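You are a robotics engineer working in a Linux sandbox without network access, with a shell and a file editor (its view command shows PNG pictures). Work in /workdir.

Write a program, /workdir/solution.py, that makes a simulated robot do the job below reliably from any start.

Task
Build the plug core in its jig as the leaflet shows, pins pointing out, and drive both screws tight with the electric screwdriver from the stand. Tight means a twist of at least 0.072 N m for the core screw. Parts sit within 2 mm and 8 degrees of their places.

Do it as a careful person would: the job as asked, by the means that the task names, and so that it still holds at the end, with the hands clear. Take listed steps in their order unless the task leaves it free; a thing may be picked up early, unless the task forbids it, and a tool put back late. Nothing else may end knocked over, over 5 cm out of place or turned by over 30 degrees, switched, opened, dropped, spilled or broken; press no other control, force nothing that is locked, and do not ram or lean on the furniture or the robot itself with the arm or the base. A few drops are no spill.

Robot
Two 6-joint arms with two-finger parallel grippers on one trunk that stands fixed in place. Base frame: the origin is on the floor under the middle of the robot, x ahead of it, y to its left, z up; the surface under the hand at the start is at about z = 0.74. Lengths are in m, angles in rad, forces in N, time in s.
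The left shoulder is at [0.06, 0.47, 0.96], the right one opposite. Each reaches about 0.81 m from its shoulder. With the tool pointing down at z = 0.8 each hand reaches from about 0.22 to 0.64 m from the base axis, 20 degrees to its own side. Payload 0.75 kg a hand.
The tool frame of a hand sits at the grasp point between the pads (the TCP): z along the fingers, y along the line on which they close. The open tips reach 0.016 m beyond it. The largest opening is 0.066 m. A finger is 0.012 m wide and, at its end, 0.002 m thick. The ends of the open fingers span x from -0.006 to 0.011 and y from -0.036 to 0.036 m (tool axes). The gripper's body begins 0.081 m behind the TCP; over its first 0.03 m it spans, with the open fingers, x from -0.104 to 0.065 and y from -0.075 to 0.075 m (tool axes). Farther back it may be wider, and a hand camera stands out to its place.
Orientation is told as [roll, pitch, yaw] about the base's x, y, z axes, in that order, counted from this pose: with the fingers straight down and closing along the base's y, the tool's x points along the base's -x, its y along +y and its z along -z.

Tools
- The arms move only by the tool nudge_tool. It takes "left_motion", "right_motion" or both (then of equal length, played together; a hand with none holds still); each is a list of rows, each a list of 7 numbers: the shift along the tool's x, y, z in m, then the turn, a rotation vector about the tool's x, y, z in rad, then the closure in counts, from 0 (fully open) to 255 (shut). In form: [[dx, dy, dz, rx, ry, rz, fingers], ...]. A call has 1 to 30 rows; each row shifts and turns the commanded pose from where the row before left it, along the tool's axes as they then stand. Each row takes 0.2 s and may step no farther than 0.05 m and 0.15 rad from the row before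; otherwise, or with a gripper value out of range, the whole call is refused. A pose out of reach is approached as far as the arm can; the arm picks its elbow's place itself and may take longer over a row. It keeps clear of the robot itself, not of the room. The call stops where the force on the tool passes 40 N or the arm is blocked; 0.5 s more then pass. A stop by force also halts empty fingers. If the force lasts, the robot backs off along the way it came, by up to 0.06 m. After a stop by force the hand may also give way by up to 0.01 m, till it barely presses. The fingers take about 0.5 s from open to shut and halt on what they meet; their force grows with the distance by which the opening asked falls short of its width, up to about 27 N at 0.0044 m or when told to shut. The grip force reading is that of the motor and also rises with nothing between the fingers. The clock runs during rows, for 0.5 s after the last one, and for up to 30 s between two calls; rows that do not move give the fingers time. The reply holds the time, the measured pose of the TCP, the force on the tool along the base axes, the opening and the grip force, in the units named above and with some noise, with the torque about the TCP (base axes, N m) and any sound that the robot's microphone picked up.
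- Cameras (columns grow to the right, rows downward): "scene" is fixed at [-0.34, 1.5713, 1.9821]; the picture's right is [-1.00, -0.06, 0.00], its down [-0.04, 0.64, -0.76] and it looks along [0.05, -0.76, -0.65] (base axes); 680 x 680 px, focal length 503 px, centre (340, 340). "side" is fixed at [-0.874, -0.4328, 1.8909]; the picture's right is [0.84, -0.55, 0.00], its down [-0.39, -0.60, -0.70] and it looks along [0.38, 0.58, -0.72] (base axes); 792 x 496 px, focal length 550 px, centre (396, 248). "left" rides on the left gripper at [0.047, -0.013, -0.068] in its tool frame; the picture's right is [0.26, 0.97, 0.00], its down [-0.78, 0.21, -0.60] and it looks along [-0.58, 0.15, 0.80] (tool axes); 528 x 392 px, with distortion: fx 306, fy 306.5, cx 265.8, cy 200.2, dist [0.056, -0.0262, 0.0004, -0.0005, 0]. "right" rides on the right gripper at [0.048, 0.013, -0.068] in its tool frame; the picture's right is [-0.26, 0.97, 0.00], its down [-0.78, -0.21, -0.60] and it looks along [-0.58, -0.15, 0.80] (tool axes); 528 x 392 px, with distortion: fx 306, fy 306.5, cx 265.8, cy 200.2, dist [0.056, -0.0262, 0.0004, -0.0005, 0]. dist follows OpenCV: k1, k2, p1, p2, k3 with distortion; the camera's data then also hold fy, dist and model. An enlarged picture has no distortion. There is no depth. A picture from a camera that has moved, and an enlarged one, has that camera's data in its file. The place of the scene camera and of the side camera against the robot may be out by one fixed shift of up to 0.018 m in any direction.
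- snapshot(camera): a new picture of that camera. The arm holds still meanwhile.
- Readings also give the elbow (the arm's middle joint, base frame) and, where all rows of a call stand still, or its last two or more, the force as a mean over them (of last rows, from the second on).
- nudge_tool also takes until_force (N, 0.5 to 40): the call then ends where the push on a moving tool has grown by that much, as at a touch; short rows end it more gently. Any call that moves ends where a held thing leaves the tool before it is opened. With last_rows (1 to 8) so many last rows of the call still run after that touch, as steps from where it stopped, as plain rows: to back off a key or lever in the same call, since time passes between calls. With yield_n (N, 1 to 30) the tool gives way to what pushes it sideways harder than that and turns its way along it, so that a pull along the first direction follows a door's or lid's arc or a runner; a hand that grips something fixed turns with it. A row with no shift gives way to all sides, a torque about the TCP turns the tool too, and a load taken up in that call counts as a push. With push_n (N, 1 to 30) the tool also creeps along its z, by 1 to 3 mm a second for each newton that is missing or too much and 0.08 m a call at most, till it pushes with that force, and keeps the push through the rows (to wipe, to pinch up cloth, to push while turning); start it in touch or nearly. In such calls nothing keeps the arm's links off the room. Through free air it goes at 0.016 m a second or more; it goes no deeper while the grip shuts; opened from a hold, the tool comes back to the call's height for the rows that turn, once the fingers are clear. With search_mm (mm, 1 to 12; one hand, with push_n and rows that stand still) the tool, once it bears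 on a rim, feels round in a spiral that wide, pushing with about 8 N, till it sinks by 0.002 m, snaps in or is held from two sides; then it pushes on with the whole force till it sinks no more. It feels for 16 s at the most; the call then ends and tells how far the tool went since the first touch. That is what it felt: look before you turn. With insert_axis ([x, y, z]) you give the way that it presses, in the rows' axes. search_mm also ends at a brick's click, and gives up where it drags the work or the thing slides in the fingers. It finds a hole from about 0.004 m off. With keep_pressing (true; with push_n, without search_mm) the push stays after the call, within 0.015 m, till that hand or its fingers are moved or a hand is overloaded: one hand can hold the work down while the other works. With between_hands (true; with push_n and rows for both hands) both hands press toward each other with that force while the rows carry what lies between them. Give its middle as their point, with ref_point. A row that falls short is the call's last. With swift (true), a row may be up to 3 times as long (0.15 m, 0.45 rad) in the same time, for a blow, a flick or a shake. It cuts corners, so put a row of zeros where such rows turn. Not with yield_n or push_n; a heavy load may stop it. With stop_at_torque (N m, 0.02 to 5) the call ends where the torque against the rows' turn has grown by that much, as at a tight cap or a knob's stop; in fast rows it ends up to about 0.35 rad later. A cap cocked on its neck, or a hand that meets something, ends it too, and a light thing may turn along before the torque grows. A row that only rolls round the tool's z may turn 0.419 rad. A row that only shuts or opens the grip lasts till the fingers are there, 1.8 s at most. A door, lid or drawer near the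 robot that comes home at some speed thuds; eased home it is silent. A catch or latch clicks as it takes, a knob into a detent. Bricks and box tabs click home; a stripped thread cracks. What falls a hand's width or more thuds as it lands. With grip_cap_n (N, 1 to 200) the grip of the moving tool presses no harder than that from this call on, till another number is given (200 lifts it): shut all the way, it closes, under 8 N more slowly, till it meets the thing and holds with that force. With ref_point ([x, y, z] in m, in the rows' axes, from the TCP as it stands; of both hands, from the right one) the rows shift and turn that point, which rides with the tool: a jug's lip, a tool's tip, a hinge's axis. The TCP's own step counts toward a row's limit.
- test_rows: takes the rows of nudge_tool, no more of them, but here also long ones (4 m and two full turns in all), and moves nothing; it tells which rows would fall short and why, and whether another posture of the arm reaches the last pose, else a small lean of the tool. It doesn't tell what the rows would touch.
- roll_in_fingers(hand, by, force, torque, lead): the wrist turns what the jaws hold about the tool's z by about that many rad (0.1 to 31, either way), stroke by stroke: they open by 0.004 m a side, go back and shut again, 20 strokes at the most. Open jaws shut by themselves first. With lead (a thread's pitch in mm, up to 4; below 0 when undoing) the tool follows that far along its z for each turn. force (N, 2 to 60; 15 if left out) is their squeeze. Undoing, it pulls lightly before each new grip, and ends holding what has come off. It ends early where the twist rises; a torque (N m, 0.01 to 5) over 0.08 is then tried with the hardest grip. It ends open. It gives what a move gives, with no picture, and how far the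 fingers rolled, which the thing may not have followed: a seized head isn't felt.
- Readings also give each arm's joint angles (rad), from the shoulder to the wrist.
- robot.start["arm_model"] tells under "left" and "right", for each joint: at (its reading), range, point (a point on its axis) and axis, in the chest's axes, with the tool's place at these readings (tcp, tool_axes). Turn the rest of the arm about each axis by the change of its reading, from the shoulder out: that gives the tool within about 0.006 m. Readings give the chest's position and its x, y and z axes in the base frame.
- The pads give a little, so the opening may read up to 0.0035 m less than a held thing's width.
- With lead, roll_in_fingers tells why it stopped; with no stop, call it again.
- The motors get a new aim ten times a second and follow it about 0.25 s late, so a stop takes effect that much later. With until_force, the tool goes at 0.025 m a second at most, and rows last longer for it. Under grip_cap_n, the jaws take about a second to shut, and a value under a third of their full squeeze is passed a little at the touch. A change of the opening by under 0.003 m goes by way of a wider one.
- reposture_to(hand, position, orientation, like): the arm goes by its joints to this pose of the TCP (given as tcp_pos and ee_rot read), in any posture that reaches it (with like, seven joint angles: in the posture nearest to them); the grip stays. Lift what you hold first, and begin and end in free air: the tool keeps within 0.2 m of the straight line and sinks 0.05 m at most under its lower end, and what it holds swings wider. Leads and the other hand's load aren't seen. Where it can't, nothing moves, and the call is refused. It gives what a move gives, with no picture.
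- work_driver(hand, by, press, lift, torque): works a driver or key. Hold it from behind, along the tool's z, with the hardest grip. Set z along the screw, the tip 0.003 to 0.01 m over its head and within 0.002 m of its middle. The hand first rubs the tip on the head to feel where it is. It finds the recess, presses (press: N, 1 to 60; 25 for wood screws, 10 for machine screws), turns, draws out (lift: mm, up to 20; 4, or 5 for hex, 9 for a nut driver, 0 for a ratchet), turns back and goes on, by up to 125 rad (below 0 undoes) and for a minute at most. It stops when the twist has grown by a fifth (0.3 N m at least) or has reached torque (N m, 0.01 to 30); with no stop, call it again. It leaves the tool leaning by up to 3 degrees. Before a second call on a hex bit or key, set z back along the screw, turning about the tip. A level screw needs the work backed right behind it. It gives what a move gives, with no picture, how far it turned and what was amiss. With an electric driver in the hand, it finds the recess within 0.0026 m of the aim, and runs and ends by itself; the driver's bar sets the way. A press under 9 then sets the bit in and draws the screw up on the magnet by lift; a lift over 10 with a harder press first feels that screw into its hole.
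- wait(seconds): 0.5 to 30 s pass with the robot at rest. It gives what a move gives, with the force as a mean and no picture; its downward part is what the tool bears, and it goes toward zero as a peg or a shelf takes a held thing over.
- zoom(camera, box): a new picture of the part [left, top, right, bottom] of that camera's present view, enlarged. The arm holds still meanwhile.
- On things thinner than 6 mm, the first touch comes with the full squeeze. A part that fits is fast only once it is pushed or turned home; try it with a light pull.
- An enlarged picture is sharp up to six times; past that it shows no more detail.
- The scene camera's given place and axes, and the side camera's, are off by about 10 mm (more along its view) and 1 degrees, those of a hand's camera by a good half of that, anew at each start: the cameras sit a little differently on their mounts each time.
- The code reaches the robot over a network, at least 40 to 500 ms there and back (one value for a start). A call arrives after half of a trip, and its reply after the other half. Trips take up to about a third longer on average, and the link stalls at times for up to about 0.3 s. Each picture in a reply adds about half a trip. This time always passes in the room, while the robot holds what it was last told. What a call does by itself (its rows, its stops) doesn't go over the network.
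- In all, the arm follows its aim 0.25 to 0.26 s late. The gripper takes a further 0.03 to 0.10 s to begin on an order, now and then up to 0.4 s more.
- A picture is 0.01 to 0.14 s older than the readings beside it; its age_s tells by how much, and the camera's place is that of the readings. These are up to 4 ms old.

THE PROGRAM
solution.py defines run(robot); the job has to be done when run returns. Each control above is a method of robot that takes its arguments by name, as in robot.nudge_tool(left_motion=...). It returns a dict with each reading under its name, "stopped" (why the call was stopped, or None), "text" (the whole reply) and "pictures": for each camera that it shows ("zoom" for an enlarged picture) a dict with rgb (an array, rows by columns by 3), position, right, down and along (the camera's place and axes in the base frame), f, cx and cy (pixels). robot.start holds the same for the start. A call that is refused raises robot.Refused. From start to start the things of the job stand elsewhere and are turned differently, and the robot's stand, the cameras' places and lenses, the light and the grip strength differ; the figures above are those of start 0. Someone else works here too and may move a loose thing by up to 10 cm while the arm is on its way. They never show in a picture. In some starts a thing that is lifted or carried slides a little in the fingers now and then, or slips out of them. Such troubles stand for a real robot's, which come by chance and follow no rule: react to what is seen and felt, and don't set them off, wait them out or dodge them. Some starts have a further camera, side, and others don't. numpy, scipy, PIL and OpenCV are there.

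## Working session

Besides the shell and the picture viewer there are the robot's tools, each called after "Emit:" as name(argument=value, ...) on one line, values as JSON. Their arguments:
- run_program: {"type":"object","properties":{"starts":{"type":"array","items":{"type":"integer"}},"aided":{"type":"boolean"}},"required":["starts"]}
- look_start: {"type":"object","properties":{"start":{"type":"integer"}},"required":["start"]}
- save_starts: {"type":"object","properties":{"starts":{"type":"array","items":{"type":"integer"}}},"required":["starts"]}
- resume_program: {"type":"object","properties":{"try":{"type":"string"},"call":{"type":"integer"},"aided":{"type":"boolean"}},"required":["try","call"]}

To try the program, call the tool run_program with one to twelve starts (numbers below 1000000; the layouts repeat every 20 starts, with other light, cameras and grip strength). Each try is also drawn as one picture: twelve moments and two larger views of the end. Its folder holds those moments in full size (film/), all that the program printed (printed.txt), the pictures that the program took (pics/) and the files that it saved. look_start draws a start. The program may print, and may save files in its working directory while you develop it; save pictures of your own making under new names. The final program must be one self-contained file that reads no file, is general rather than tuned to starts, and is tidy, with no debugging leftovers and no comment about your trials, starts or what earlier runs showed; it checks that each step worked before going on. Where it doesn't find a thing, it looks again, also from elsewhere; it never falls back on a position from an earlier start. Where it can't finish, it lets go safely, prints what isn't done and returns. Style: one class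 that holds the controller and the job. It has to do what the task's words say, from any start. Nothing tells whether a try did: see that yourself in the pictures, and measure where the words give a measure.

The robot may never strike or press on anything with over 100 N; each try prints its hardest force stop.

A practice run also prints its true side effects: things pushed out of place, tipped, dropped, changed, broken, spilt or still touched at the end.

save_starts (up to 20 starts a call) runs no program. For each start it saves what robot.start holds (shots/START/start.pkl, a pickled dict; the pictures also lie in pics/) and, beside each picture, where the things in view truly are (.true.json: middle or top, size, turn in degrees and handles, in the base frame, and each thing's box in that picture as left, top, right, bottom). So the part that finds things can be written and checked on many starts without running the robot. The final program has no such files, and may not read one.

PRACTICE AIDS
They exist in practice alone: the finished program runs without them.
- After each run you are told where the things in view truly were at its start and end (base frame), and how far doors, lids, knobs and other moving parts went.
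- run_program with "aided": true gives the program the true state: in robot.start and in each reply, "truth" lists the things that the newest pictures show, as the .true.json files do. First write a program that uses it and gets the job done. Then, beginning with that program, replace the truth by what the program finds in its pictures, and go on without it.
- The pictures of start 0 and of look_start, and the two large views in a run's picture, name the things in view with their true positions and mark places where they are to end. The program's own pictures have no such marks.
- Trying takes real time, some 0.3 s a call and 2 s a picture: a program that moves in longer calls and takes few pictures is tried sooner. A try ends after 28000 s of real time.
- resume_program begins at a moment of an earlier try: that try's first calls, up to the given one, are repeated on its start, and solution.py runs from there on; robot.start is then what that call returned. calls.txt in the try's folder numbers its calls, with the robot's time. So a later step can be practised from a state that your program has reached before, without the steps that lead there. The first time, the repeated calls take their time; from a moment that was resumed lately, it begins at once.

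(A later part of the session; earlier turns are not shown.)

```bash
cd /workdir && sed -n 1,250p src/e_job.py
```

```text
# ---------------------------------------------------------------- the job

# The leaflet's steps in their order: each part, what it goes into, and where.
SEATS = {
    "shell": ("jig", at(0, 0, JIG_FLOOR)),
    "first fork": ("shell", at(5.95, 6.78, SLOT_FLOOR)),
    "second fork": ("shell", at(5.95, -6.78, SLOT_FLOOR)),
    "divider": ("shell", at(5.45, 0, SLOT_FLOOR)),
    "cutout": ("shell", at(-14.05, 0, SLOT_FLOOR)),
    "carrier": ("shell", at(26.5, 0, SLOT_FLOOR)),
    "cover": ("shell", at(0, 0, SHELL_FLANGE)),
    "first screw": ("cover", at(0, SCREW_HOLE, 4)),
    "second screw": ("cover", at(0, -SCREW_HOLE, 4)),
}
SEAT_DEPTHS = {"shell": 6, "fork": 8, "divider": 8, "cutout": 8, "carrier": 8, "cover": 4, "screw": 12}
FOOTPRINTS = {"shell": (50, 50), "fork": (22, 4), "divider": (26, 3), "cutout": (8, 12), "carrier": (11, 17),
              "cover": (50, 50), "screw": (8, 8)}
POCKETS = {"first fork": (-52, 22), "second fork": (0, 22), "divider": (54, 22), "cutout": (-62, -22),
           "carrier": (-22, -22), "first screw": (32, -22), "second screw": (64, -22)}
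SCREWS = ("first screw", "second screw")
DRIVER_SOCKET = at(0, 0, 6)
DRIVER_WEIGHT, DRIVING_PRESS = 2.5, 17.0
COLOURS = {"holder": "orange", "tray": "blue", "stand": "pale", "jig": "pale", "shell": "grey", "cover": "grey",
           "cutout": "pale", "fork": "brass", "divider": "black", "carrier": "black", "screw": "black"}
ALIKE_AFTER = {"fork": 180, "divider": 180, "cutout": 180, "screw": 15, "tray": 180, "holder": 180, "stand": 180}
BOLTED = ("stand", "jig")
FIXTURES = ("holder", "tray", *BOLTED)
NAMES = (*FIXTURES, *SEATS, "driver", "leaflet")

ARM_DOUBT = np.r_[np.array([1.2, 1.2, 1.5, 2.5, 2.5, 2.5]) * DEG, 0.02, 0.02, spread(1.5, 1.5, 1.5, 0.5, 0.5, 0.5),
                  np.full(3, 1.0 * MM)]
FAR, CLOSE = spread(15, 15, 10, 3, 3, 4), spread(5, 5, 2, 0.2, 0.2, 3)
POCKETED, HELD = spread(0.7, 0.7, 0.003, 0.01, 0.01, 2), spread(1.5, 1.5, 1, 2, 2, 2)
THREADED, LOOSE = spread(0.25, 0.25, 3, 0.01, 0.01, 0.01), spread(3, 3, 3, 7, 7, 7)
HOVER = 0.035
OPEN = 66.0


class PlugCoreJob:
    """The controller of both arms and the job that they do.

    A step that goes wrong but can be tried again raises InterruptedError; RuntimeError ends the job.
    """

    def __init__(self, robot):
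        self.robot = robot
        self.joints, self.aim, self.mount, self.nominal_mount = {}, {}, {}, {}
        self.bias = {hand: np.zeros(6) for hand in HANDS}
        self.lean = {hand: np.zeros(6) for hand in HANDS}
        self.closure = {hand: 0 for hand in HANDS}
        self.load = {hand: 0.0 for hand in HANDS}
        self.parked = set()
        self.take(robot.start)
        # One Kalman filter holds the errors of both arms and the places of all free-standing things.
        sizes = [len(ARM_DOUBT)] * 2 + [4] * len(NAMES)
        self.slots = dict(zip(HANDS + NAMES, np.split(np.arange(sum(sizes)), np.cumsum(sizes))))
        self.estimate = np.zeros(sum(sizes))
        self.covariance = np.diag(np.r_[ARM_DOUBT, ARM_DOUBT, np.zeros(4 * len(NAMES))] ** 2)
        # What bears each thing (None if it stands free), its pose on that, and the socket's pose if it is in one.
        self.base, self.local, self.socket = {}, {}, {}
        self.done, self.last_seen = [], {}
        self.driver_attitude = None
        self.overviews = []

    # ------------------------------------------------------------ where things are

    def tool(self, hand):
        return true_pose(hand, self.joints[hand], self.estimate[self.slots[hand]])

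    def camera(self, hand):
        return self.tool(hand) @ self.mount[hand]

    def joints_for(self, hand, poses):
        """The readings at which the tool truly has one or many poses."""
        errors = self.estimate[self.slots[hand]]
        joints = backward(hand, frame(None, -errors[14:]) @ poses @ inverse(moved(np.eye(4), errors[8:14])))
        return joints - joint_errors(joints - joint_errors(joints, errors), errors)

    def pose_of(self, name, estimate=None):
        if name in HANDS:
            return self.tool(name)
        if self.base[name]:
            return self.pose_of(self.base[name]) @ self.local[name]
        place = (self.estimate if estimate is None else estimate)[self.slots[name]]
        return frame(about_z(place[3]), place[:3]) @ self.local[name]

    def stack_under(self, name):
        """The thing and all that bears it, from the bottom up."""
        return [*self.stack_under(self.base[name]), name] if self.base.get(name) else [name]

    def note_standing(self, name, pose, doubt=0.1, height_doubt=0.3 * MM):
        self.base[name], self.local[name], self.socket[name] = None, frame(pose[:3, :3]), None
        self.restart(self.slots[name], np.r_[pose[:3, 3], 0], [doubt, doubt, height_doubt, 10 * doubt])

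    def restart(self, slot, values, doubts):
        self.estimate[slot] = values
        self.covariance[slot, :] = self.covariance[:, slot] = 0
        self.covariance[slot, slot] = np.square(doubts)

    def note_carried(self, name, base, pose):
        self.base[name], self.local[name], self.socket[name] = base, inverse(self.pose_of(base)) @ pose, None

    def note_seated(self, name, base, socket):
        self.base[name], self.local[name], self.socket[name] = base, socket, socket

    def forget(self, name):
        for other in [other for other, base in self.base.items() if base == name]:
            self.forget(other)
        if self.base[name] != "holder":
            self.last_seen[name] = self.middle_of(name)
        del self.base[name]

    def learn(self, hand, name, seen, doubt):
        """Corrects the arm's errors and the thing's place by the pose in which the camera saw it."""
        def surprise(estimate):
            camera = true_pose(hand, self.joints[hand], estimate[self.slots[hand]]) @ self.mount[hand]
            return step_between(seen, inverse(camera) @ self.pose_of(name, estimate))

        slot = self.slots[name]
        if name not in BOLTED:
            self.covariance[slot, slot] += np.square([1 * MM, 1 * MM, 0, 1 * DEG])
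        along_sight = np.r_[0.004 * seen[:3, 3] @ seen[:3, :3], 0, 0, 0]
        noise = 9 * doubt + np.diag(spread(0.15, 0.15, 0.15, 0.4, 0.4, 0.3) ** 2) + np.outer(along_sight, along_sight)
        estimate, slopes = self.estimate, np.zeros((6, len(self.estimate)))
        for _ in range(3):
            gap = surprise(estimate)
            for index in np.r_[self.slots[hand], slot]:
                slopes[:, index] = (surprise(estimate + 1e-5 * (np.arange(len(estimate)) == index)) - gap) / 1e-5
            gain = self.covariance @ slopes.T @ np.linalg.inv(slopes @ self.covariance @ slopes.T + noise)
            estimate = self.estimate - gain @ (gap + slopes @ (self.estimate - estimate))
        self.estimate, self.covariance = estimate, self.covariance - gain @ slopes @ self.covariance
        self.covariance = (self.covariance + self.covariance.T) / 2

    # ------------------------------------------------------------ moving

    def take(self, reply):
        self.reading = reply
        for hand in HANDS:
            rotation = Rotation.from_euler("xyz", reply[hand + "_ee_rot"]).as_matrix() @ FINGERS_DOWN
            self.joints[hand] = backward(hand, frame(rotation, reply[hand + "_tcp_pos"]))

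    def opening(self, hand):
        return self.reading[hand + "_width"] / MM

    def reset_aim(self, hand):
        """Makes the commanded pose known, without moving far."""
        self.aim[hand] = self.joints[hand] - sag(hand, self.joints[hand], self.load[hand]) + self.bias[hand]
        self.lean[hand] = np.zeros(6)
        pose = forward(hand, self.aim[hand])
        angles = Rotation.from_matrix(pose[:3, :3] @ FINGERS_DOWN).as_euler("xyz")
        self.take(self.robot.reposture_to(hand=hand, position=pose[:3, 3].tolist(), orientation=angles.tolist()))

    def send(self, hand, aims):
        """Commands the joints' aims row by row."""
        rows = []
        for aim in aims:
            step = step_between(forward(hand, self.aim[hand]), forward(hand, aim))
            count = 1 + int(max(length(step[:3]) / 0.045, length(step[3:]) / 0.14))
            poses = [forward(hand, joints) for joints in np.linspace(self.aim[hand], aim, count + 1)]
            rows += [step_between(*pair).tolist() + [self.closure[hand]] for pair in zip(poses, poses[1:])]
            self.aim[hand] = aim
        for first in range(0, len(rows), 30):
            self.take(self.robot.nudge_tool(**{hand + "_motion": rows[first:first + 30]}))
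            reason = self.reading["stopped"]
            if reason:
                self.load[hand] = max(self.load[hand], 0)
                self.reset_aim(hand)
                raise InterruptedError(reason)

    def steer(self, hand, route, free=True, extra=0.0):
        """Leads the joints along a route, aiming far enough ahead to overcome their friction.

        In free air, what the joints still lack afterwards is added to later aims.
        """
        here, lean, aims = self.joints[hand], self.lean[hand], []
        for joints in route:
            share = np.clip((joints - here) / (0.0006, 0.001, 0.002, 0.002, 0.002, 0.004), -1, 1)
            here, lean = joints, share * PLAY + (1 - abs(share)) * lean
            aims.append(joints - sag(hand, joints, self.load[hand]) + self.bias[hand] + lean)
        self.send(hand, np.array(aims) + extra)
        ahead = here + lean - self.joints[hand]
        self.lean[hand] = np.clip(ahead, -PLAY, PLAY)
        if free:
            self.bias[hand] = self.bias[hand] + (ahead - self.lean[hand]) * (0.7, 0.7, 0.6, 0.4, 0.25, 0.4)

    def approach(self, hand, goal, point=TIP, tolerance=0.7 * MM, tries=6, stride=8 * MM):
        """Brings a point of the tool straight to its goal, correcting by the readings on the way."""
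        start = self.tool(hand)
        way = gap_between(start, goal, point)
        count = int(length(way[:3]) / stride) + 1
        for k in range(1, count + tries):
            share = min(k / count, 1)
            rotation = turn(share * way[3:]) @ start[:3, :3]
            target = frame(rotation, apply(start, point) + share * way[:3] - rotation @ point)
            self.steer(hand, [self.joints_toward(hand, target, point)])
            gap = gap_between(self.tool(hand), goal, point)
            if k >= count and length(gap[:3] * (1, 1, 0.7)) < tolerance and length(gap[3:]) < 20 * tolerance:
                break

    def joints_toward(self, hand, goal, point):
        """Joints that put the point at its goal, sparing the sticky big joints where the wrist can do it."""
        gap = gap_between(self.tool(hand), goal, point)
        if length(gap[:3]) > 4 * MM or length(gap[3:]) > 3 * DEG:
            return self.joints_for(hand, goal)
        weights = 1 / spread(0.2, 0.2, 0.4, 0.6, 0.6, 0.6)
        slopes = arm_jacobian(hand, self.joints[hand], point) * weights[:, None]
        reluctance = np.array([0.006, 0.006, 0.003, 0.02, 0.02, 0.05]) ** -2
        return self.joints[hand] + np.linalg.solve(slopes.T @ slopes + np.diag(reluctance), slopes.T @ (gap * weights))

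    def set_fingers(self, hand, opening):
        self.closure[hand] = int(round(255 * (1 - np.clip(opening / OPEN, 0, 1))))
        self.send(hand, [self.aim[hand]])

    def obstacles(self, *ignored):
        return height_maps([{"model": SHAPES[kind_of(name)], "pose": self.pose_of(name)}
                            for name, base in self.base.items() if name not in ignored and base not in HANDS])

    def clearance(self, hand, poses, opening, maps):
        """For each pose of the tool, the height to spare under hand and forearm."""
        spare = [headroom(heights, poses, points) - margin * MM
                 for heights, points, margin in zip(maps, hand_points(opening), (0.6, 2, 10))]
        forearm = forearm_points(hand, backward(hand, poses))
        return np.min([*spare, np.min(forearm[..., 2] - height_under(maps[-1], forearm), 1)], 0)

    def route_to(self, hand, goal):
        """Joint angles, row by row, that lift the hand over what stands between it and the goal."""
        start, maps = self.tool(hand), self.obstacles()
        errors = self.estimate[self.slots[hand]]
        load = [apply(self.local[name], SHAPES[kind_of(name)]["points"][::4])
                for name, base in self.base.items() if base == hand]
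        best = (-np.inf, None)
        for rise, pull in sorted(itertools.product((0, 0.03, 0.06, 0.1, 0.15, 0.21, 0.28), (0, 0.05, 0.11)), key=sum):
            level = min(start[2, 3], goal[2, 3]) + rise
            up, down = (self.joints_for(hand, np.array([raised(pose, share * max(level - pose[2, 3], 0))
                                                        for share in (0, 0.33, 0.67, 1)])) for pose in (start, goal))
            middle = forward(hand, (up[-1] + down[-1]) / 2)
            middle = backward(hand, shifted(middle, pull * unit((SHOULDERS[hand] - middle[:3, 3]) * (1, 0.3, 0))))
            corners = np.vstack([up, np.r_[middle[:3], (up[-1, 3:] + down[-1, 3:]) / 2], down[::-1]])
            corners[1:-1] = np.clip(corners[1:-1], LOWEST - 0.1, HIGHEST + 0.03)
            effort = np.r_[0, np.cumsum(length(np.diff(corners, axis=0) / (0.07, 0.07, 0.12, 0.14, 0.14, 0.14)))]
            eased = np.sin(np.linspace(0, np.pi / 2, int(1.3 * effort[-1]) + 4)[1:]) ** 2 * effort[-1]
            route, probes = (np.stack([np.interp(marks, effort, column) for column in corners.T], 1)
                             for marks in (eased, np.arange(0, effort[-1] + 0.2, 0.2)))
            poses = np.array([true_pose(hand, joints, errors) for joints in probes])
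            tight, wide = (np.min([self.clearance(hand, poses, self.opening(hand), maps[k:])]
                                  + [headroom(maps[2 * k], poses, points) for points in load], 0) for k in (0, 1))
            from_ends = np.min([length(poses[:, :3, 3] - end[:3, 3]) + 0.1 * length(poses[:, :3, 0] - end[:3, 0])
                                for end in (start, goal)], 0)
            score = (10 * np.minimum(tight - min(tight[0], 0), 0).min()
                     + np.minimum(wide - 0.012, 0)[from_ends > 0.03].sum() / 100)
```

```bash
cd /workdir && sed -n 251,470p src/e_job.py
```

```text
            best = max(best, (score, route), key=lambda option: option[0])
            if score == 0:
                break
        return best[1]

    def travel(self, hand, goal):
        other = HANDS[hand == "left"]
        if other not in self.parked and other not in self.base.values():
            self.park(other)
        self.parked.discard(hand)
        self.restart(self.slots[hand][14:], 0, ARM_DOUBT[14:])
        route = self.route_to(hand, goal)
        self.steer(hand, [*route, route[-1]])

    def park(self, hand):
        self.steer(hand, self.route_to(hand, hand_pose((0.3, SHOULDERS[hand][1] * 1.12, 1.03), 0, 0)))
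        self.parked.add(hand)

    # ------------------------------------------------------------ looking

    def picture(self, hand, centre=None, radius=0.0):
        """A picture of the hand's camera, enlarged to a ball round `centre` if that is given."""
        lens = self.robot.start["pictures"][hand]
        size = full = np.array(lens["rgb"].shape[1::-1])
        corner = np.zeros(2)
        if centre is not None:
            point = apply(inverse(self.camera(hand)), centre)
            size = full * np.clip(2 * radius / max(point[2], NEAR) * lens["f"] / full[1], 1 / 6, 1)
            corner = np.clip(project(as_picture(lens), point) - size / 2, 0, full - size)
        shot = self.robot.zoom(camera=hand, box=np.r_[corner, corner + size].astype(int).tolist())["pictures"]["zoom"]
        axes = Rotation.from_matrix(np.c_[shot["right"], shot["down"], shot["along"]]).as_matrix()
        camera = frame(axes, shot["position"])
        self.nominal_mount.setdefault(hand, inverse(forward(hand, self.joints[hand])) @ camera)
        self.joints[hand] = backward(hand, camera @ inverse(self.nominal_mount[hand]))
        return as_picture(shot)

    def scene(self, hand, doubts):
        """Bodies and groups as the camera should see them; a free-standing thing doubted carries all that stand."""
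        to_camera = inverse(self.camera(hand))
        bodies = [{"name": "fingers", "model": fingers_shape(self.opening(hand)), "pose": inverse(self.mount[hand]),
                   "groups": [], "fitted": False}]
        groups, anchor = dict.fromkeys(doubts), [name for name in doubts if not self.base[name]]
        for name in self.base:
            pose, stack = to_camera @ self.pose_of(name), self.stack_under(name)
            carriers = [other for other in doubts if other in stack or other in anchor and hand not in stack]
            bodies.append({"name": name, "model": SHAPES[kind_of(name)], "pose": pose, "groups": carriers,
                           "fitted": name in doubts, "match": 0.0, "shown": 0.0})
            if name in doubts:
                pivot = apply(bodies[0]["pose"], TIP) if hand in stack else pose[:3, 3]
                step = np.zeros(6) if self.socket[name] is None else step_between(self.socket[name], self.local[name])
                groups[name] = {"pose": frame(pose[:3, :3], pivot), "spread": doubts[name], "step": step,
                                "groups": carriers}
        return bodies, groups

    def study(self, hand, picture, doubts):
        """Fits the doubted things to a picture and notes their poses; returns the names of those seen.

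        If the first is a free-standing thing, it is the mark by which the arm's readings are corrected.
        """
        bodies, groups = track(picture, *self.scene(hand, doubts))
        seen = {body["name"] for body in bodies if body["fitted"] and body["match"] > 0.55 and body["shown"] > 60}
        poses = {hand: inverse(self.mount[hand]), **{body["name"]: body["pose"] for body in bodies}}
        for name, group in groups.items():
            base = self.base[name]
            if not base and name not in seen:
                return set()
            if not base:
                self.learn(hand, name, group["pose"], group["doubt"])
            elif name in seen:
                self.local[name] = inverse(poses[base]) @ poses[name]
        return seen

    def find_mount(self, hand):
        """Finds how the camera sits on the hand from the outline of its fingers."""
        fits = []
        for opening in (40, OPEN):
            self.set_fingers(hand, opening)
            picture = self.picture(hand)
            pose = inverse(self.nominal_mount[hand])
            fingers = {"name": "fingers", "model": fingers_shape(self.opening(hand)), "pose": pose,
                       "groups": ["fingers"], "fitted": True}
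            groups = {"fingers": {"pose": pose, "spread": spread(6, 6, 6, 0.4, 0.4, 0.4), "step": np.zeros(6)}}
            trials = [np.r_[pose[2, :3] * depth * MM, 0, 0, 0] for depth in range(-12, 13, 3)]
            step = best_shift(shrunk(picture, 3), [fingers], groups, "fingers", GREEN, 25, trials)[1]
            move_group([fingers], groups, "fingers", step)
            fits += [body for body in track(picture, [fingers], groups)[0] if body["match"] > 0.55]
        if fits:
            steps = [step_between(pose, body["pose"]) for body in fits]
            self.mount[hand] = inverse(moved(pose, np.mean(steps, 0)))
        return bool(fits)

    def scan(self, hand, names):
        """Looks over the hand's whole view for those of the things whose places are unknown."""
        wide = self.picture(hand)
        masks = colour_masks(wide)
        self.overviews.append((hand, self.joints[hand], wide, masks))
        for name in FIXTURES:
            if name in self.base and self.share_in_view(hand, wide, name) > 0.7:
                if not self.study(hand, wide, {name: FAR}) and name not in BOLTED:
                    self.forget(name)
        for name in (*FIXTURES, *names):
            for votes, point in self.patches(hand, wide, masks, name) if name not in self.base else ():
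                if self.recognise(hand, wide, votes, point, name):
                    break

    def share_in_view(self, hand, picture, name):
        bodies, _ = self.scene(hand, {})
        body = next(body for body in bodies if body["name"] == name)
        pixels = project(picture, apply(body["pose"], body["model"]["points"]))
        free = sample(render(picture, bodies[:1], GREEN)[2], pixels, cv2.INTER_NEAREST) < 0
        return np.mean(free & np.all((pixels > 0) & (pixels < picture["rgb"].shape[1::-1]), 1))

    def patches(self, hand, picture, masks, name):
        """Patches of the thing's colour and size that nothing known explains: votes for it, and its place."""
        kind, camera = kind_of(name), self.camera(hand)
        bodies, _ = self.scene(hand, {})
        alike = [body for body in bodies[1:] if COLOURS.get(kind_of(body["name"])) in (None, COLOURS[kind])]
        hidden = cv2.dilate(render(picture, bodies[:1] + alike, GREEN)[2], np.ones((7, 7))) >= 0
        votes = np.float32(np.where(masks[COLOURS[kind]], 1, -1) * ~hidden)
        mark, height = (masks["red"], 0.108) if kind == "stand" else (masks[COLOURS[kind]], 0.01)
        size = 0.02 if kind == "stand" else size_of(name)
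        found = []
        for outline in cv2.findContours(np.uint8(mark & ~hidden), cv2.RETR_LIST, cv2.CHAIN_APPROX_NONE)[0]:
            middle, sides, _ = cv2.minAreaRect(outline)
            sight = camera[:3, :3] @ sight_lines(picture, middle)
            depth = (TABLE + height - camera[2, 3]) / min(sight[2], -1e-3)
            point, ratio = camera[:3, 3] + depth * sight, (max(sides) + 1) * depth / picture["f"] / size
            if (cv2.contourArea(outline, True) < -6 and 0.4 < ratio < 1.7
                    and 0.16 < point[0] < 0.72 and abs(point[1]) < 0.52):
                found.append((abs(np.log(ratio)), point))
        return [(votes, point) for _, point in sorted(found, key=lambda patch: patch[0])[:3]]

    def recognise(self, hand, wide, votes, point, name):
        """Tries the thing in every attitude on a patch of its colour, and notes it if it fits."""
        kind, camera, size = kind_of(name), self.camera(hand), size_of(name)
        floor = TABLE if name in FIXTURES else self.floor_at(point)
        options = []
        for rival in ("shell", "cover") if kind in ("shell", "cover") else (kind,):
            for rest in resting_poses(rival):
                yaws = np.arange(0, 360 if rest[2, 2] < 0.9 else ALIKE_AFTER.get(rival, 360), 6 if size > 0.1 else 15)
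                poses = [frame(about_z((yaw - 180) * DEG), (*point[:2], floor)) @ rest for yaw in yaws]
                fits = outline_fits(wide, votes, SHAPES[rival], inverse(camera) @ np.array(poses), 0.35 * size)
                options += [(rival, rest, pose) for score, pose in fits[:8] if score > 0.3]
        if not options:
            return False
        close = self.picture(hand, apply(camera @ options[0][2], SHAPES[kind]["points"].mean(0)), 0.8 * size + 0.01)
        fits = []
        for rival, rest, pose in options:
            bodies, _ = self.scene(hand, {})
            bodies = bodies[:1] + [body for body in bodies if body["name"] == "tray" and floor > TABLE]
            bodies.append({"name": name, "model": SHAPES[rival], "pose": pose, "groups": [name], "fitted": True})
            if kind == "stand":
                bodies.insert(1, dict(bodies[-1], name="driver", model=SHAPES["driver"], fitted=False))
            groups = {name: {"pose": pose, "spread": spread(15, 15, 10, 3, 3, 10), "step": np.zeros(6)}}
            refine(shrunk(close, 3), bodies, groups, GREEN, (8, 5, 3))
            fits.append((evidence(bodies), rival, rest, bodies, groups))
        fits = [(rival, rest, *track(close, bodies, groups))
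                for _, rival, rest, bodies, groups in sorted(fits, key=lambda fit: -fit[0])[:3]]
        rival, rest, bodies, groups = max(fits, key=lambda fit: evidence(fit[2]))
        body = bodies[-1]
        if rival != kind or body["match"] < 0.65 or body["shown"] < 1.3 * size / body["pose"][2, 3] * close["f"]:
            return False
        on_floor = camera @ body["pose"] @ inverse(rest)
        pose = frame(about_z(yaw_of(on_floor)), (*on_floor[:2, 3], floor)) @ rest
        self.note_standing(name, pose, height_doubt=(0.5 if name in FIXTURES else 3) * MM)
        self.learn(hand, name, body["pose"], groups[name]["doubt"])
        if kind == "stand":
            self.note_seated("driver", "stand", DRIVER_SOCKET)
        return True

    def floor_at(self, point):
        """The height on which a loose thing would lie there."""
        floors = [TABLE + height * MM for name, half, height in
                  (("tray", (105, 55), 4), ("holder", (82, 42), 10), ("jig", (62, 46), JIG_FLOOR))
                  if name in self.base and np.all(abs(apply(inverse(self.pose_of(name)), point)[:2]) / MM < half)]
        return max(floors, default=TABLE)

    def find_leaflet(self):
        """Finds the leaflet's easel as a long straight border between green table and white paper."""
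        cell = 0.005
        ground = lattice(np.arange(0, 1.1, cell), np.arange(-0.8, 0.8, cell), [TABLE]).reshape(220, 320, 3)
        green = pale = np.zeros(ground.shape[:2], bool)
        for hand, joints, picture, masks in self.overviews:
            camera = true_pose(hand, joints, self.estimate[self.slots[hand]]) @ self.mount[hand]
            pixels = np.float32(project(picture, apply(inverse(camera), ground)))
            green = green | (cv2.remap(np.uint8(masks["green"]), pixels, None, cv2.INTER_NEAREST) > 0)
            pale = pale | (cv2.remap(np.uint8(masks["pale"]), pixels, None, cv2.INTER_NEAREST) > 0)
        votes = np.float32(np.where(green, -1, pale))
        offsets = lattice(np.arange(-55, 56), np.arange(-55, 56), [0]).reshape(111, 111, 3) * cell
        fits = []
        for yaw in np.arange(-135, -44, 1.5) * DEG:
            along, back, _ = np.moveaxis(offsets @ about_z(yaw), -1, 0)
            stencil = np.where((abs(along) < 0.21) & (back > 0), 1, -1) * (abs(along) < 0.25) * (abs(back) < 0.03)
            scores = cv2.filter2D(votes, -1, np.float32(stencil / abs(stencil).sum())) * (ground[..., 0] < 0.75)
            scores *= abs(ground[..., 1]) < 0.45
            fits.append((scores.max(), frame(about_z(yaw), ground.reshape(-1, 3)[scores.argmax()])))
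        score, pose = max(fits, key=lambda fit: fit[0])
        if score > 0.45:
            self.note_standing("leaflet", pose)

    def survey(self):
        """Looks over the bench from above with both hands."""
        for hand in HANDS:
            self.reset_aim(hand)
        for pitch, heading in ((-8, 0), (5, 20), (-15, -20)):
            for hand, side in (("right", -1), ("left", 1)):
                for y in (0.02, 0.14, 0.26)[::-side]:
                    self.travel(hand, hand_pose((0.25, side * y, 1.04), -side * (8 + heading) * DEG, pitch * DEG))
                    if hand in self.mount or self.find_mount(hand):
                        self.scan(hand, ("shell", "cover", "cutout"))
            self.find_leaflet()
            if all(name in self.base for name in (*FIXTURES, "leaflet")):
                break
```

```bash
cd /workdir && cat src/f_handle.py
```

```text
    def middle_of(self, name):
        return apply(self.pose_of(name), SHAPES[kind_of(name)]["points"].mean(0))

    def doubts_about(self, hand, name):
        """How far the thing may be off, with all that it stands in or bears, and what the hand holds."""
        bottoms = (self.stack_under(name)[0], hand)
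        stacks = sorted((self.stack_under(other) for other in self.base), key=len)
        return {stack[-1]: HELD if hand in stack else THREADED if "cover" in stack[:-1] else POCKETED if stack[1:]
                else CLOSE for stack in stacks if stack[0] in bottoms}

    def look_at(self, hand, name, radius=0.035):
        return self.study(hand, self.picture(hand, self.middle_of(name), radius), self.doubts_about(hand, name))

    def views_of(self, point, distance):
        """Hands and poses from which a camera sees the point, the easiest first, each from another side."""
        maps, views = self.obstacles(), []
        for hand in self.mount:
            bearing = np.arctan2(*(point - SHOULDERS[hand])[1::-1])
            spot = apply(self.mount[hand], unit(np.array([0, -0.2, 1])) * distance)
            angles = lattice(np.arange(-150, 151, 30), (-45, -30, -15, 0), [0])[:, :2]
            poses = np.array([hand_pose(point, bearing + side * DEG, pitch * DEG) @ frame(None, TIP - spot)
                              for side, pitch in angles])
            sight = np.linspace(self.mount[hand][:3, 3], spot, 20)
            costs = strain(self.joints_for(hand, poses)) + np.sum(((angles - (0, -15)) / (120, 40)) ** 2, 1)
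            costs += 3 * (headroom(maps[1], poses, sight) < -0.025)
            costs[self.clearance(hand, poses, OPEN, maps[1:]) < 0.012] = np.inf
            views += [(cost, hand, pose) for cost, pose in zip(costs, poses) if np.isfinite(cost)]
        chosen = []
        for _, hand, pose in sorted(views, key=lambda view: view[0]):
            if all(length((pose @ self.mount[hand] - other @ self.mount[by])[:3, 3]) > 0.45 * distance
                   for by, other in chosen):
                chosen.append((hand, pose))
        return chosen

    def find(self, name, near=(0.35, 0, TABLE)):
        """Looks for a thing all over the bench, beginning near a point."""
        spots = lattice((0.26, 0.41, 0.56), np.arange(-0.375, 0.4, 0.15), [TABLE])
        for point, count in [(np.r_[near[:2], TABLE], 3)] + [(spot, 1) for spot in spots[length(spots - near).argsort()]]:
            if name in self.base:
                return
            for hand, pose in (self.views_of(point, 0.24) or self.views_of(point, 0.36))[:count]:
                self.travel(hand, pose)
                self.scan(hand, [name])
                if name in self.base:
                    return
        raise RuntimeError(f"the {name} is nowhere to be seen")

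    def look_into_holder(self):
        """Notes which way round the holder stands and which of the small parts are in its pockets."""
        self.find("holder")
        for hand, pose in self.views_of(self.middle_of("holder"), 0.19)[:3]:
            wanted = [name for name in POCKETS if name not in self.base]
            if not wanted:
                break
            self.travel(hand, pose)
            picture = self.picture(hand, self.middle_of("holder"), 0.08)
            self.study(hand, picture, {"holder": FAR})
            known, guesses = self.local["holder"], []
            for angle in (0,) if "holder" in self.base.values() else (0, np.pi):
                self.local["holder"] = known @ frame(about_z(angle))
                for name in wanted:
                    self.note_seated(name, "holder", at(*POCKETS[name], SLOT_FLOOR))
                guesses.append((self.study(hand, picture, self.doubts_about(hand, "holder")), self.local["holder"]))
            seen, self.local["holder"] = max(guesses, key=lambda guess: len(guess[0]))
            for name in wanted:
                self.local[name] = self.socket[name]
                if name not in seen:
                    self.forget(name)

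    # ------------------------------------------------------------ planning

    def seats_of(self, name):
        """The part's poses in its seat, in the frame of what it goes into."""
        return [SEATS[name][1] @ frame(about_z(angle * DEG))
                for angle in range(0, 360, ALIKE_AFTER.get(kind_of(name), 360))]

    def grip_costs(self, hand, name, pose, maps):
        """Cost and joints for each grip on the part at that pose; tight room for the fingers costs extra."""
        table = GRIPS[kind_of(name)]
        tools = pose @ table["pose"]
        joints = self.joints_for(hand, tools)
        costs = table["cost"] / 2 + strain(joints) + strain(self.joints_for(hand, frame(None, HOVER * UP) @ tools))
        for width in np.unique(table["width"][np.isfinite(costs)]):
            for gap, penalty in ((1, np.inf), (5, np.inf), (10, 1.5)):
                rows = (table["width"] == width) & np.isfinite(costs)
                if rows.any():
                    costs[rows] += np.where(self.clearance(hand, tools[rows], width + gap, maps) > 0, 0, penalty)
        return costs, joints

    def plan_move(self, name, goals):
        """The cheapest way to bring a part to one of several poses: cost, hand, grip's number, goal's number."""
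        maps, plans = self.obstacles(name), []
        for hand in self.mount:
            taking, start = self.grip_costs(hand, name, self.pose_of(name), maps)
            placing, ends = map(np.array, zip(*[self.grip_costs(hand, name, goal, maps) for goal in goals]))
            costs = taking + placing + (ends - start) ** 2 @ (0, 0, 0, 1 if name == "driver" else 0.02, 0, 0.01)
            goal, grip = np.unravel_index(costs.argmin(), costs.shape)
            plans.append((costs.min(), hand, grip, goal))
        return min(plans)

    def free_spots(self, name):
        """Points on the table with the most room round them, near where both arms reach."""
        room = cv2.distanceTransform(np.uint8(self.obstacles(name)[0] < TABLE + MM), cv2.DIST_L2, 3) * MM
        spots = lattice(np.arange(0.24, 0.5, 0.01), np.arange(-0.3, 0.3, 0.01), [TABLE])
        scores = np.minimum(height_under(room, spots), size_of(name) / 2 + 0.03) - 0.1 * length(spots[:, :2] - (0.3, 0))
        chosen = []
        for _ in range(4):
            chosen.append(spots[scores.argmax()])
            scores[length(spots - chosen[-1]) < 0.05] = -np.inf
        return chosen

    def plan_stopover(self, name, goals):
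        """Hand, grip and a pose on the table from which the part can be taken anew, on its way to a goal."""
        maps, hands = self.obstacles(name), list(self.mount)

        def costs(pose):
            return np.concatenate([self.grip_costs(hand, name, pose, maps)[0] for hand in hands])

        taking, placing = costs(self.pose_of(name)), np.min([costs(goal) for goal in goals], 0)
        stops = [frame(about_z(yaw * DEG), spot) @ resting_poses(kind_of(name))[0] for spot in self.free_spots(name)
                 for yaw in range(0, 360, 30)]
        there = np.array([costs(stop) for stop in stops])
        totals = taking + there + np.min(there + placing, 1)[:, None]
        if not np.isfinite(totals.min()):
            raise RuntimeError(f"no hand can bring the {name} to its place")
        stop, hand, grip = np.unravel_index(totals.argmin(), (len(stops), len(hands), len(taking) // len(hands)))
        return hands[hand], grip, stops[stop]

    # ------------------------------------------------------------ handling the parts

    def open_round(self, hand, name, pose, width):
        """Opens the fingers round a part as far as there is room at that pose of the tool."""
        maps = self.obstacles(name)
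        gaps = [gap for gap in (7, 10) if self.clearance(hand, pose[None], width + gap, maps)[0] > 0]
        self.set_fingers(hand, width + max(gaps, default=5))

    def pinch(self, hand, name, width):
        self.set_fingers(hand, 0)
        if not -min(4, width / 2) < self.opening(hand) - width < 1.5:
            self.set_fingers(hand, max(self.opening(hand), width) + 6)
            raise InterruptedError(f"the fingers missed the {name}")
        self.note_carried(name, hand, self.pose_of(name))

    def rise(self, hand, gently, height):
        tool = self.tool(hand)
        self.approach(hand, raised(tool, gently), tolerance=2 * MM, stride=4 * MM, tries=1)
        self.approach(hand, raised(tool, height), tolerance=4 * MM, stride=HOVER, tries=1)

    def confirm(self, hand, name, radius):
        """Looks at a thing that is to be taken, and forgets its place if it is not there."""
        for width in (radius, 2 * radius):
            seen = self.look_at(hand, name, width)
            if name in seen:
                return
        self.forget(next(other for other in self.stack_under(name) if other not in (*seen, *BOLTED, *self.done)))
        raise InterruptedError(f"the {name} is not where it was")

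    def pick(self, name, hand, number):
        grip, width = (GRIPS[kind_of(name)][key][number] for key in ("pose", "width"))
        self.set_fingers(hand, width + 24)
        self.travel(hand, raised(self.pose_of(name) @ grip, HOVER))
        self.confirm(hand, name, 0.06)
        self.open_round(hand, name, self.pose_of(name) @ grip, width)
        self.approach(hand, raised(self.pose_of(name) @ grip, 12 * MM), tolerance=1.5 * MM, stride=12 * MM, tries=4)
        self.confirm(hand, name, 0.035)
        self.approach(hand, self.pose_of(name) @ grip, stride=5 * MM)
        self.pinch(hand, name, width)
        self.rise(hand, 9 * MM, HOVER)

    def stir(self, hand, poses, radii, point=TIP):
        """Leads the tool through poses while the wrist circles a point of it by the given radii."""
        angles = 1.15 * np.arange(len(poses))
        sideways = np.linalg.pinv(arm_jacobian(hand, self.joints[hand], point)[[0, 1, 5], 3:], 0.05)[:, :2]
        circles = np.c_[np.cos(angles), np.sin(angles)] * np.array(radii)[:, None] @ sideways.T
        self.steer(hand, self.joints_for(hand, np.array(poses)), False, np.pad(circles, ((0, 0), (3, 0))))

    def let_go(self, name, hand):
        """Opens the fingers without letting the arm spring down or aside."""
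        tool = self.tool(hand)
        self.steer(hand, [self.joints_for(hand, raised(tool, -0.5 * MM))], False)
        self.open_round(hand, name, tool, self.opening(hand))

    def set_down(self, name, hand, pose):
        def goal(height):
            return raised(pose, height) @ inverse(self.local[name])

        self.travel(hand, goal(HOVER))
        self.scan(hand, ())
        self.look_at(hand, name)
        self.approach(hand, goal(4 * MM), tolerance=1.5 * MM, stride=16 * MM, tries=3)
        self.stir(hand, [goal(height * MM) for height in range(3, -6, -1)], np.zeros(9))
        self.let_go(name, hand)
        self.note_standing(name, pose, 5 * MM)
        self.rise(hand, 7 * MM, HOVER)

    def feel_in(self, name, hand, seat, depth, corner):
        """Sets the held part on its seat, one corner first, and works it in under a light push."""
        tilt = np.cross(UP, np.r_[np.minimum(0.6 / np.array(FOOTPRINTS[kind_of(name)]), 5 * DEG) * corner, 0])

        def pose(slide, level, lean):
            return moved(seat, np.r_[slide * corner * MM, level * MM, lean * tilt]) @ inverse(self.local[name])

        def height():
            return (self.pose_of(name)[2, 3] - seat[2, 3]) / MM

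        self.approach(hand, pose(-0.7, depth + 2.5, 1), self.local[name][:3, 3], tolerance=1 * MM, tries=4)
        rows = np.arange(20)
        course = [np.interp(rows, (0, 4, 12, 18), marks) for marks in
                  ((-0.7, -0.7, 1.5, 0), (depth + 1, depth - 3.5, depth - 5, depth - 6), (1, 1, 0.8, 0))]
        self.stir(hand, [pose(*row) for row in zip(*course)], np.interp(rows, (3, 6, 16, 19), (0, MM, MM, 0)))
        for press in (2.5, 4, 6):
            before = height()
            self.stir(hand, [pose(0, min(before - 4, max(-press, before - 7)), 0)] * 7, [0.9 * MM] * 6 + [0])
            if not 1.2 < height() < depth - 1.5:
                break
        return height() < depth - 2

    def see_both(self, name, hand, base, radius):
        """Measures the held part and its seat in one picture; the part may have slid in the fingers."""
        for width in (radius, 0.07):
            picture = self.picture(hand, self.middle_of(base), width)
            for held in (HELD, LOOSE):
                if {base, name} <= self.study(hand, picture, {**self.doubts_about(hand, base), name: held}):
                    return
        raise InterruptedError(f"the {name} cannot be made out over the {base}")

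    def insert(self, name, hand, seat):
        base, depth = SEATS[name][0], SEAT_DEPTHS[kind_of(name)]

        def goal(height):
            return raised(self.pose_of(base) @ seat, height) @ inverse(self.local[name])

        self.travel(hand, goal(HOVER))
        self.see_both(name, hand, base, 0.06)
        for corner in np.array([(1, 1), (-1, -1), (1, -1), (-1, 1)]):
            self.approach(hand, goal((depth + 12) * MM), self.local[name][:3, 3], 1.5 * MM, 3, HOVER)
            self.see_both(name, hand, base, 0.05 if base == "jig" else 0.035)
            if self.feel_in(name, hand, self.pose_of(base) @ seat, depth, corner):
                break
        else:
            raise InterruptedError(f"the {name} does not go in")
        self.let_go(name, hand)
        self.note_seated(name, base, seat)
        self.rise(hand, 7 * MM, 25 * MM)
        self.set_fingers(hand, OPEN)

    def sits_right(self, hand, name):
        seen = self.look_at(hand, name, 0.045)
        off = step_between(self.socket[name], self.local[name])
        return name in seen and length(off[:3]) < 1.6 * MM and (abs(off[5]) < 7 * DEG or kind_of(name) == "screw")

    def check_seat(self, name, hand):
        """Makes sure that a part sits home, if need be from other sides."""
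        if self.sits_right(hand, name):
            return
        for hand, pose in self.views_of(self.middle_of(name), 0.14)[:2]:
            self.travel(hand, pose)
            if self.sits_right(hand, name):
                return
        picture = self.picture(hand, self.middle_of(name), 0.045)
        if name in self.study(hand, picture, {**self.doubts_about(hand, name), name: LOOSE}):
            self.note_carried(name, self.base[name], self.pose_of(name))
        else:
            self.forget(name)
        raise InterruptedError(f"the {name} does not sit right")

    def fit(self, name):
        """Brings a part from wherever it is into its seat."""
        if name in POCKETS and name not in self.base and name not in self.last_seen:
            self.look_into_holder()
        self.find(name, self.last_seen.get(name, self.middle_of("stand")))
        seats = self.seats_of(name)
        for _ in range(3):
            goals = [self.pose_of(SEATS[name][0]) @ seat for seat in seats]
            cost, hand, grip, goal = self.plan_move(name, goals)
            if np.isfinite(cost):
                self.pick(name, hand, grip)
                self.insert(name, hand, seats[goal])
                return self.check_seat(name, hand)
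            hand, grip, stop = self.plan_stopover(name, goals)
            self.pick(name, hand, grip)
            self.set_down(name, hand, stop)
        raise InterruptedError(f"the {name} stays out of reach")
```

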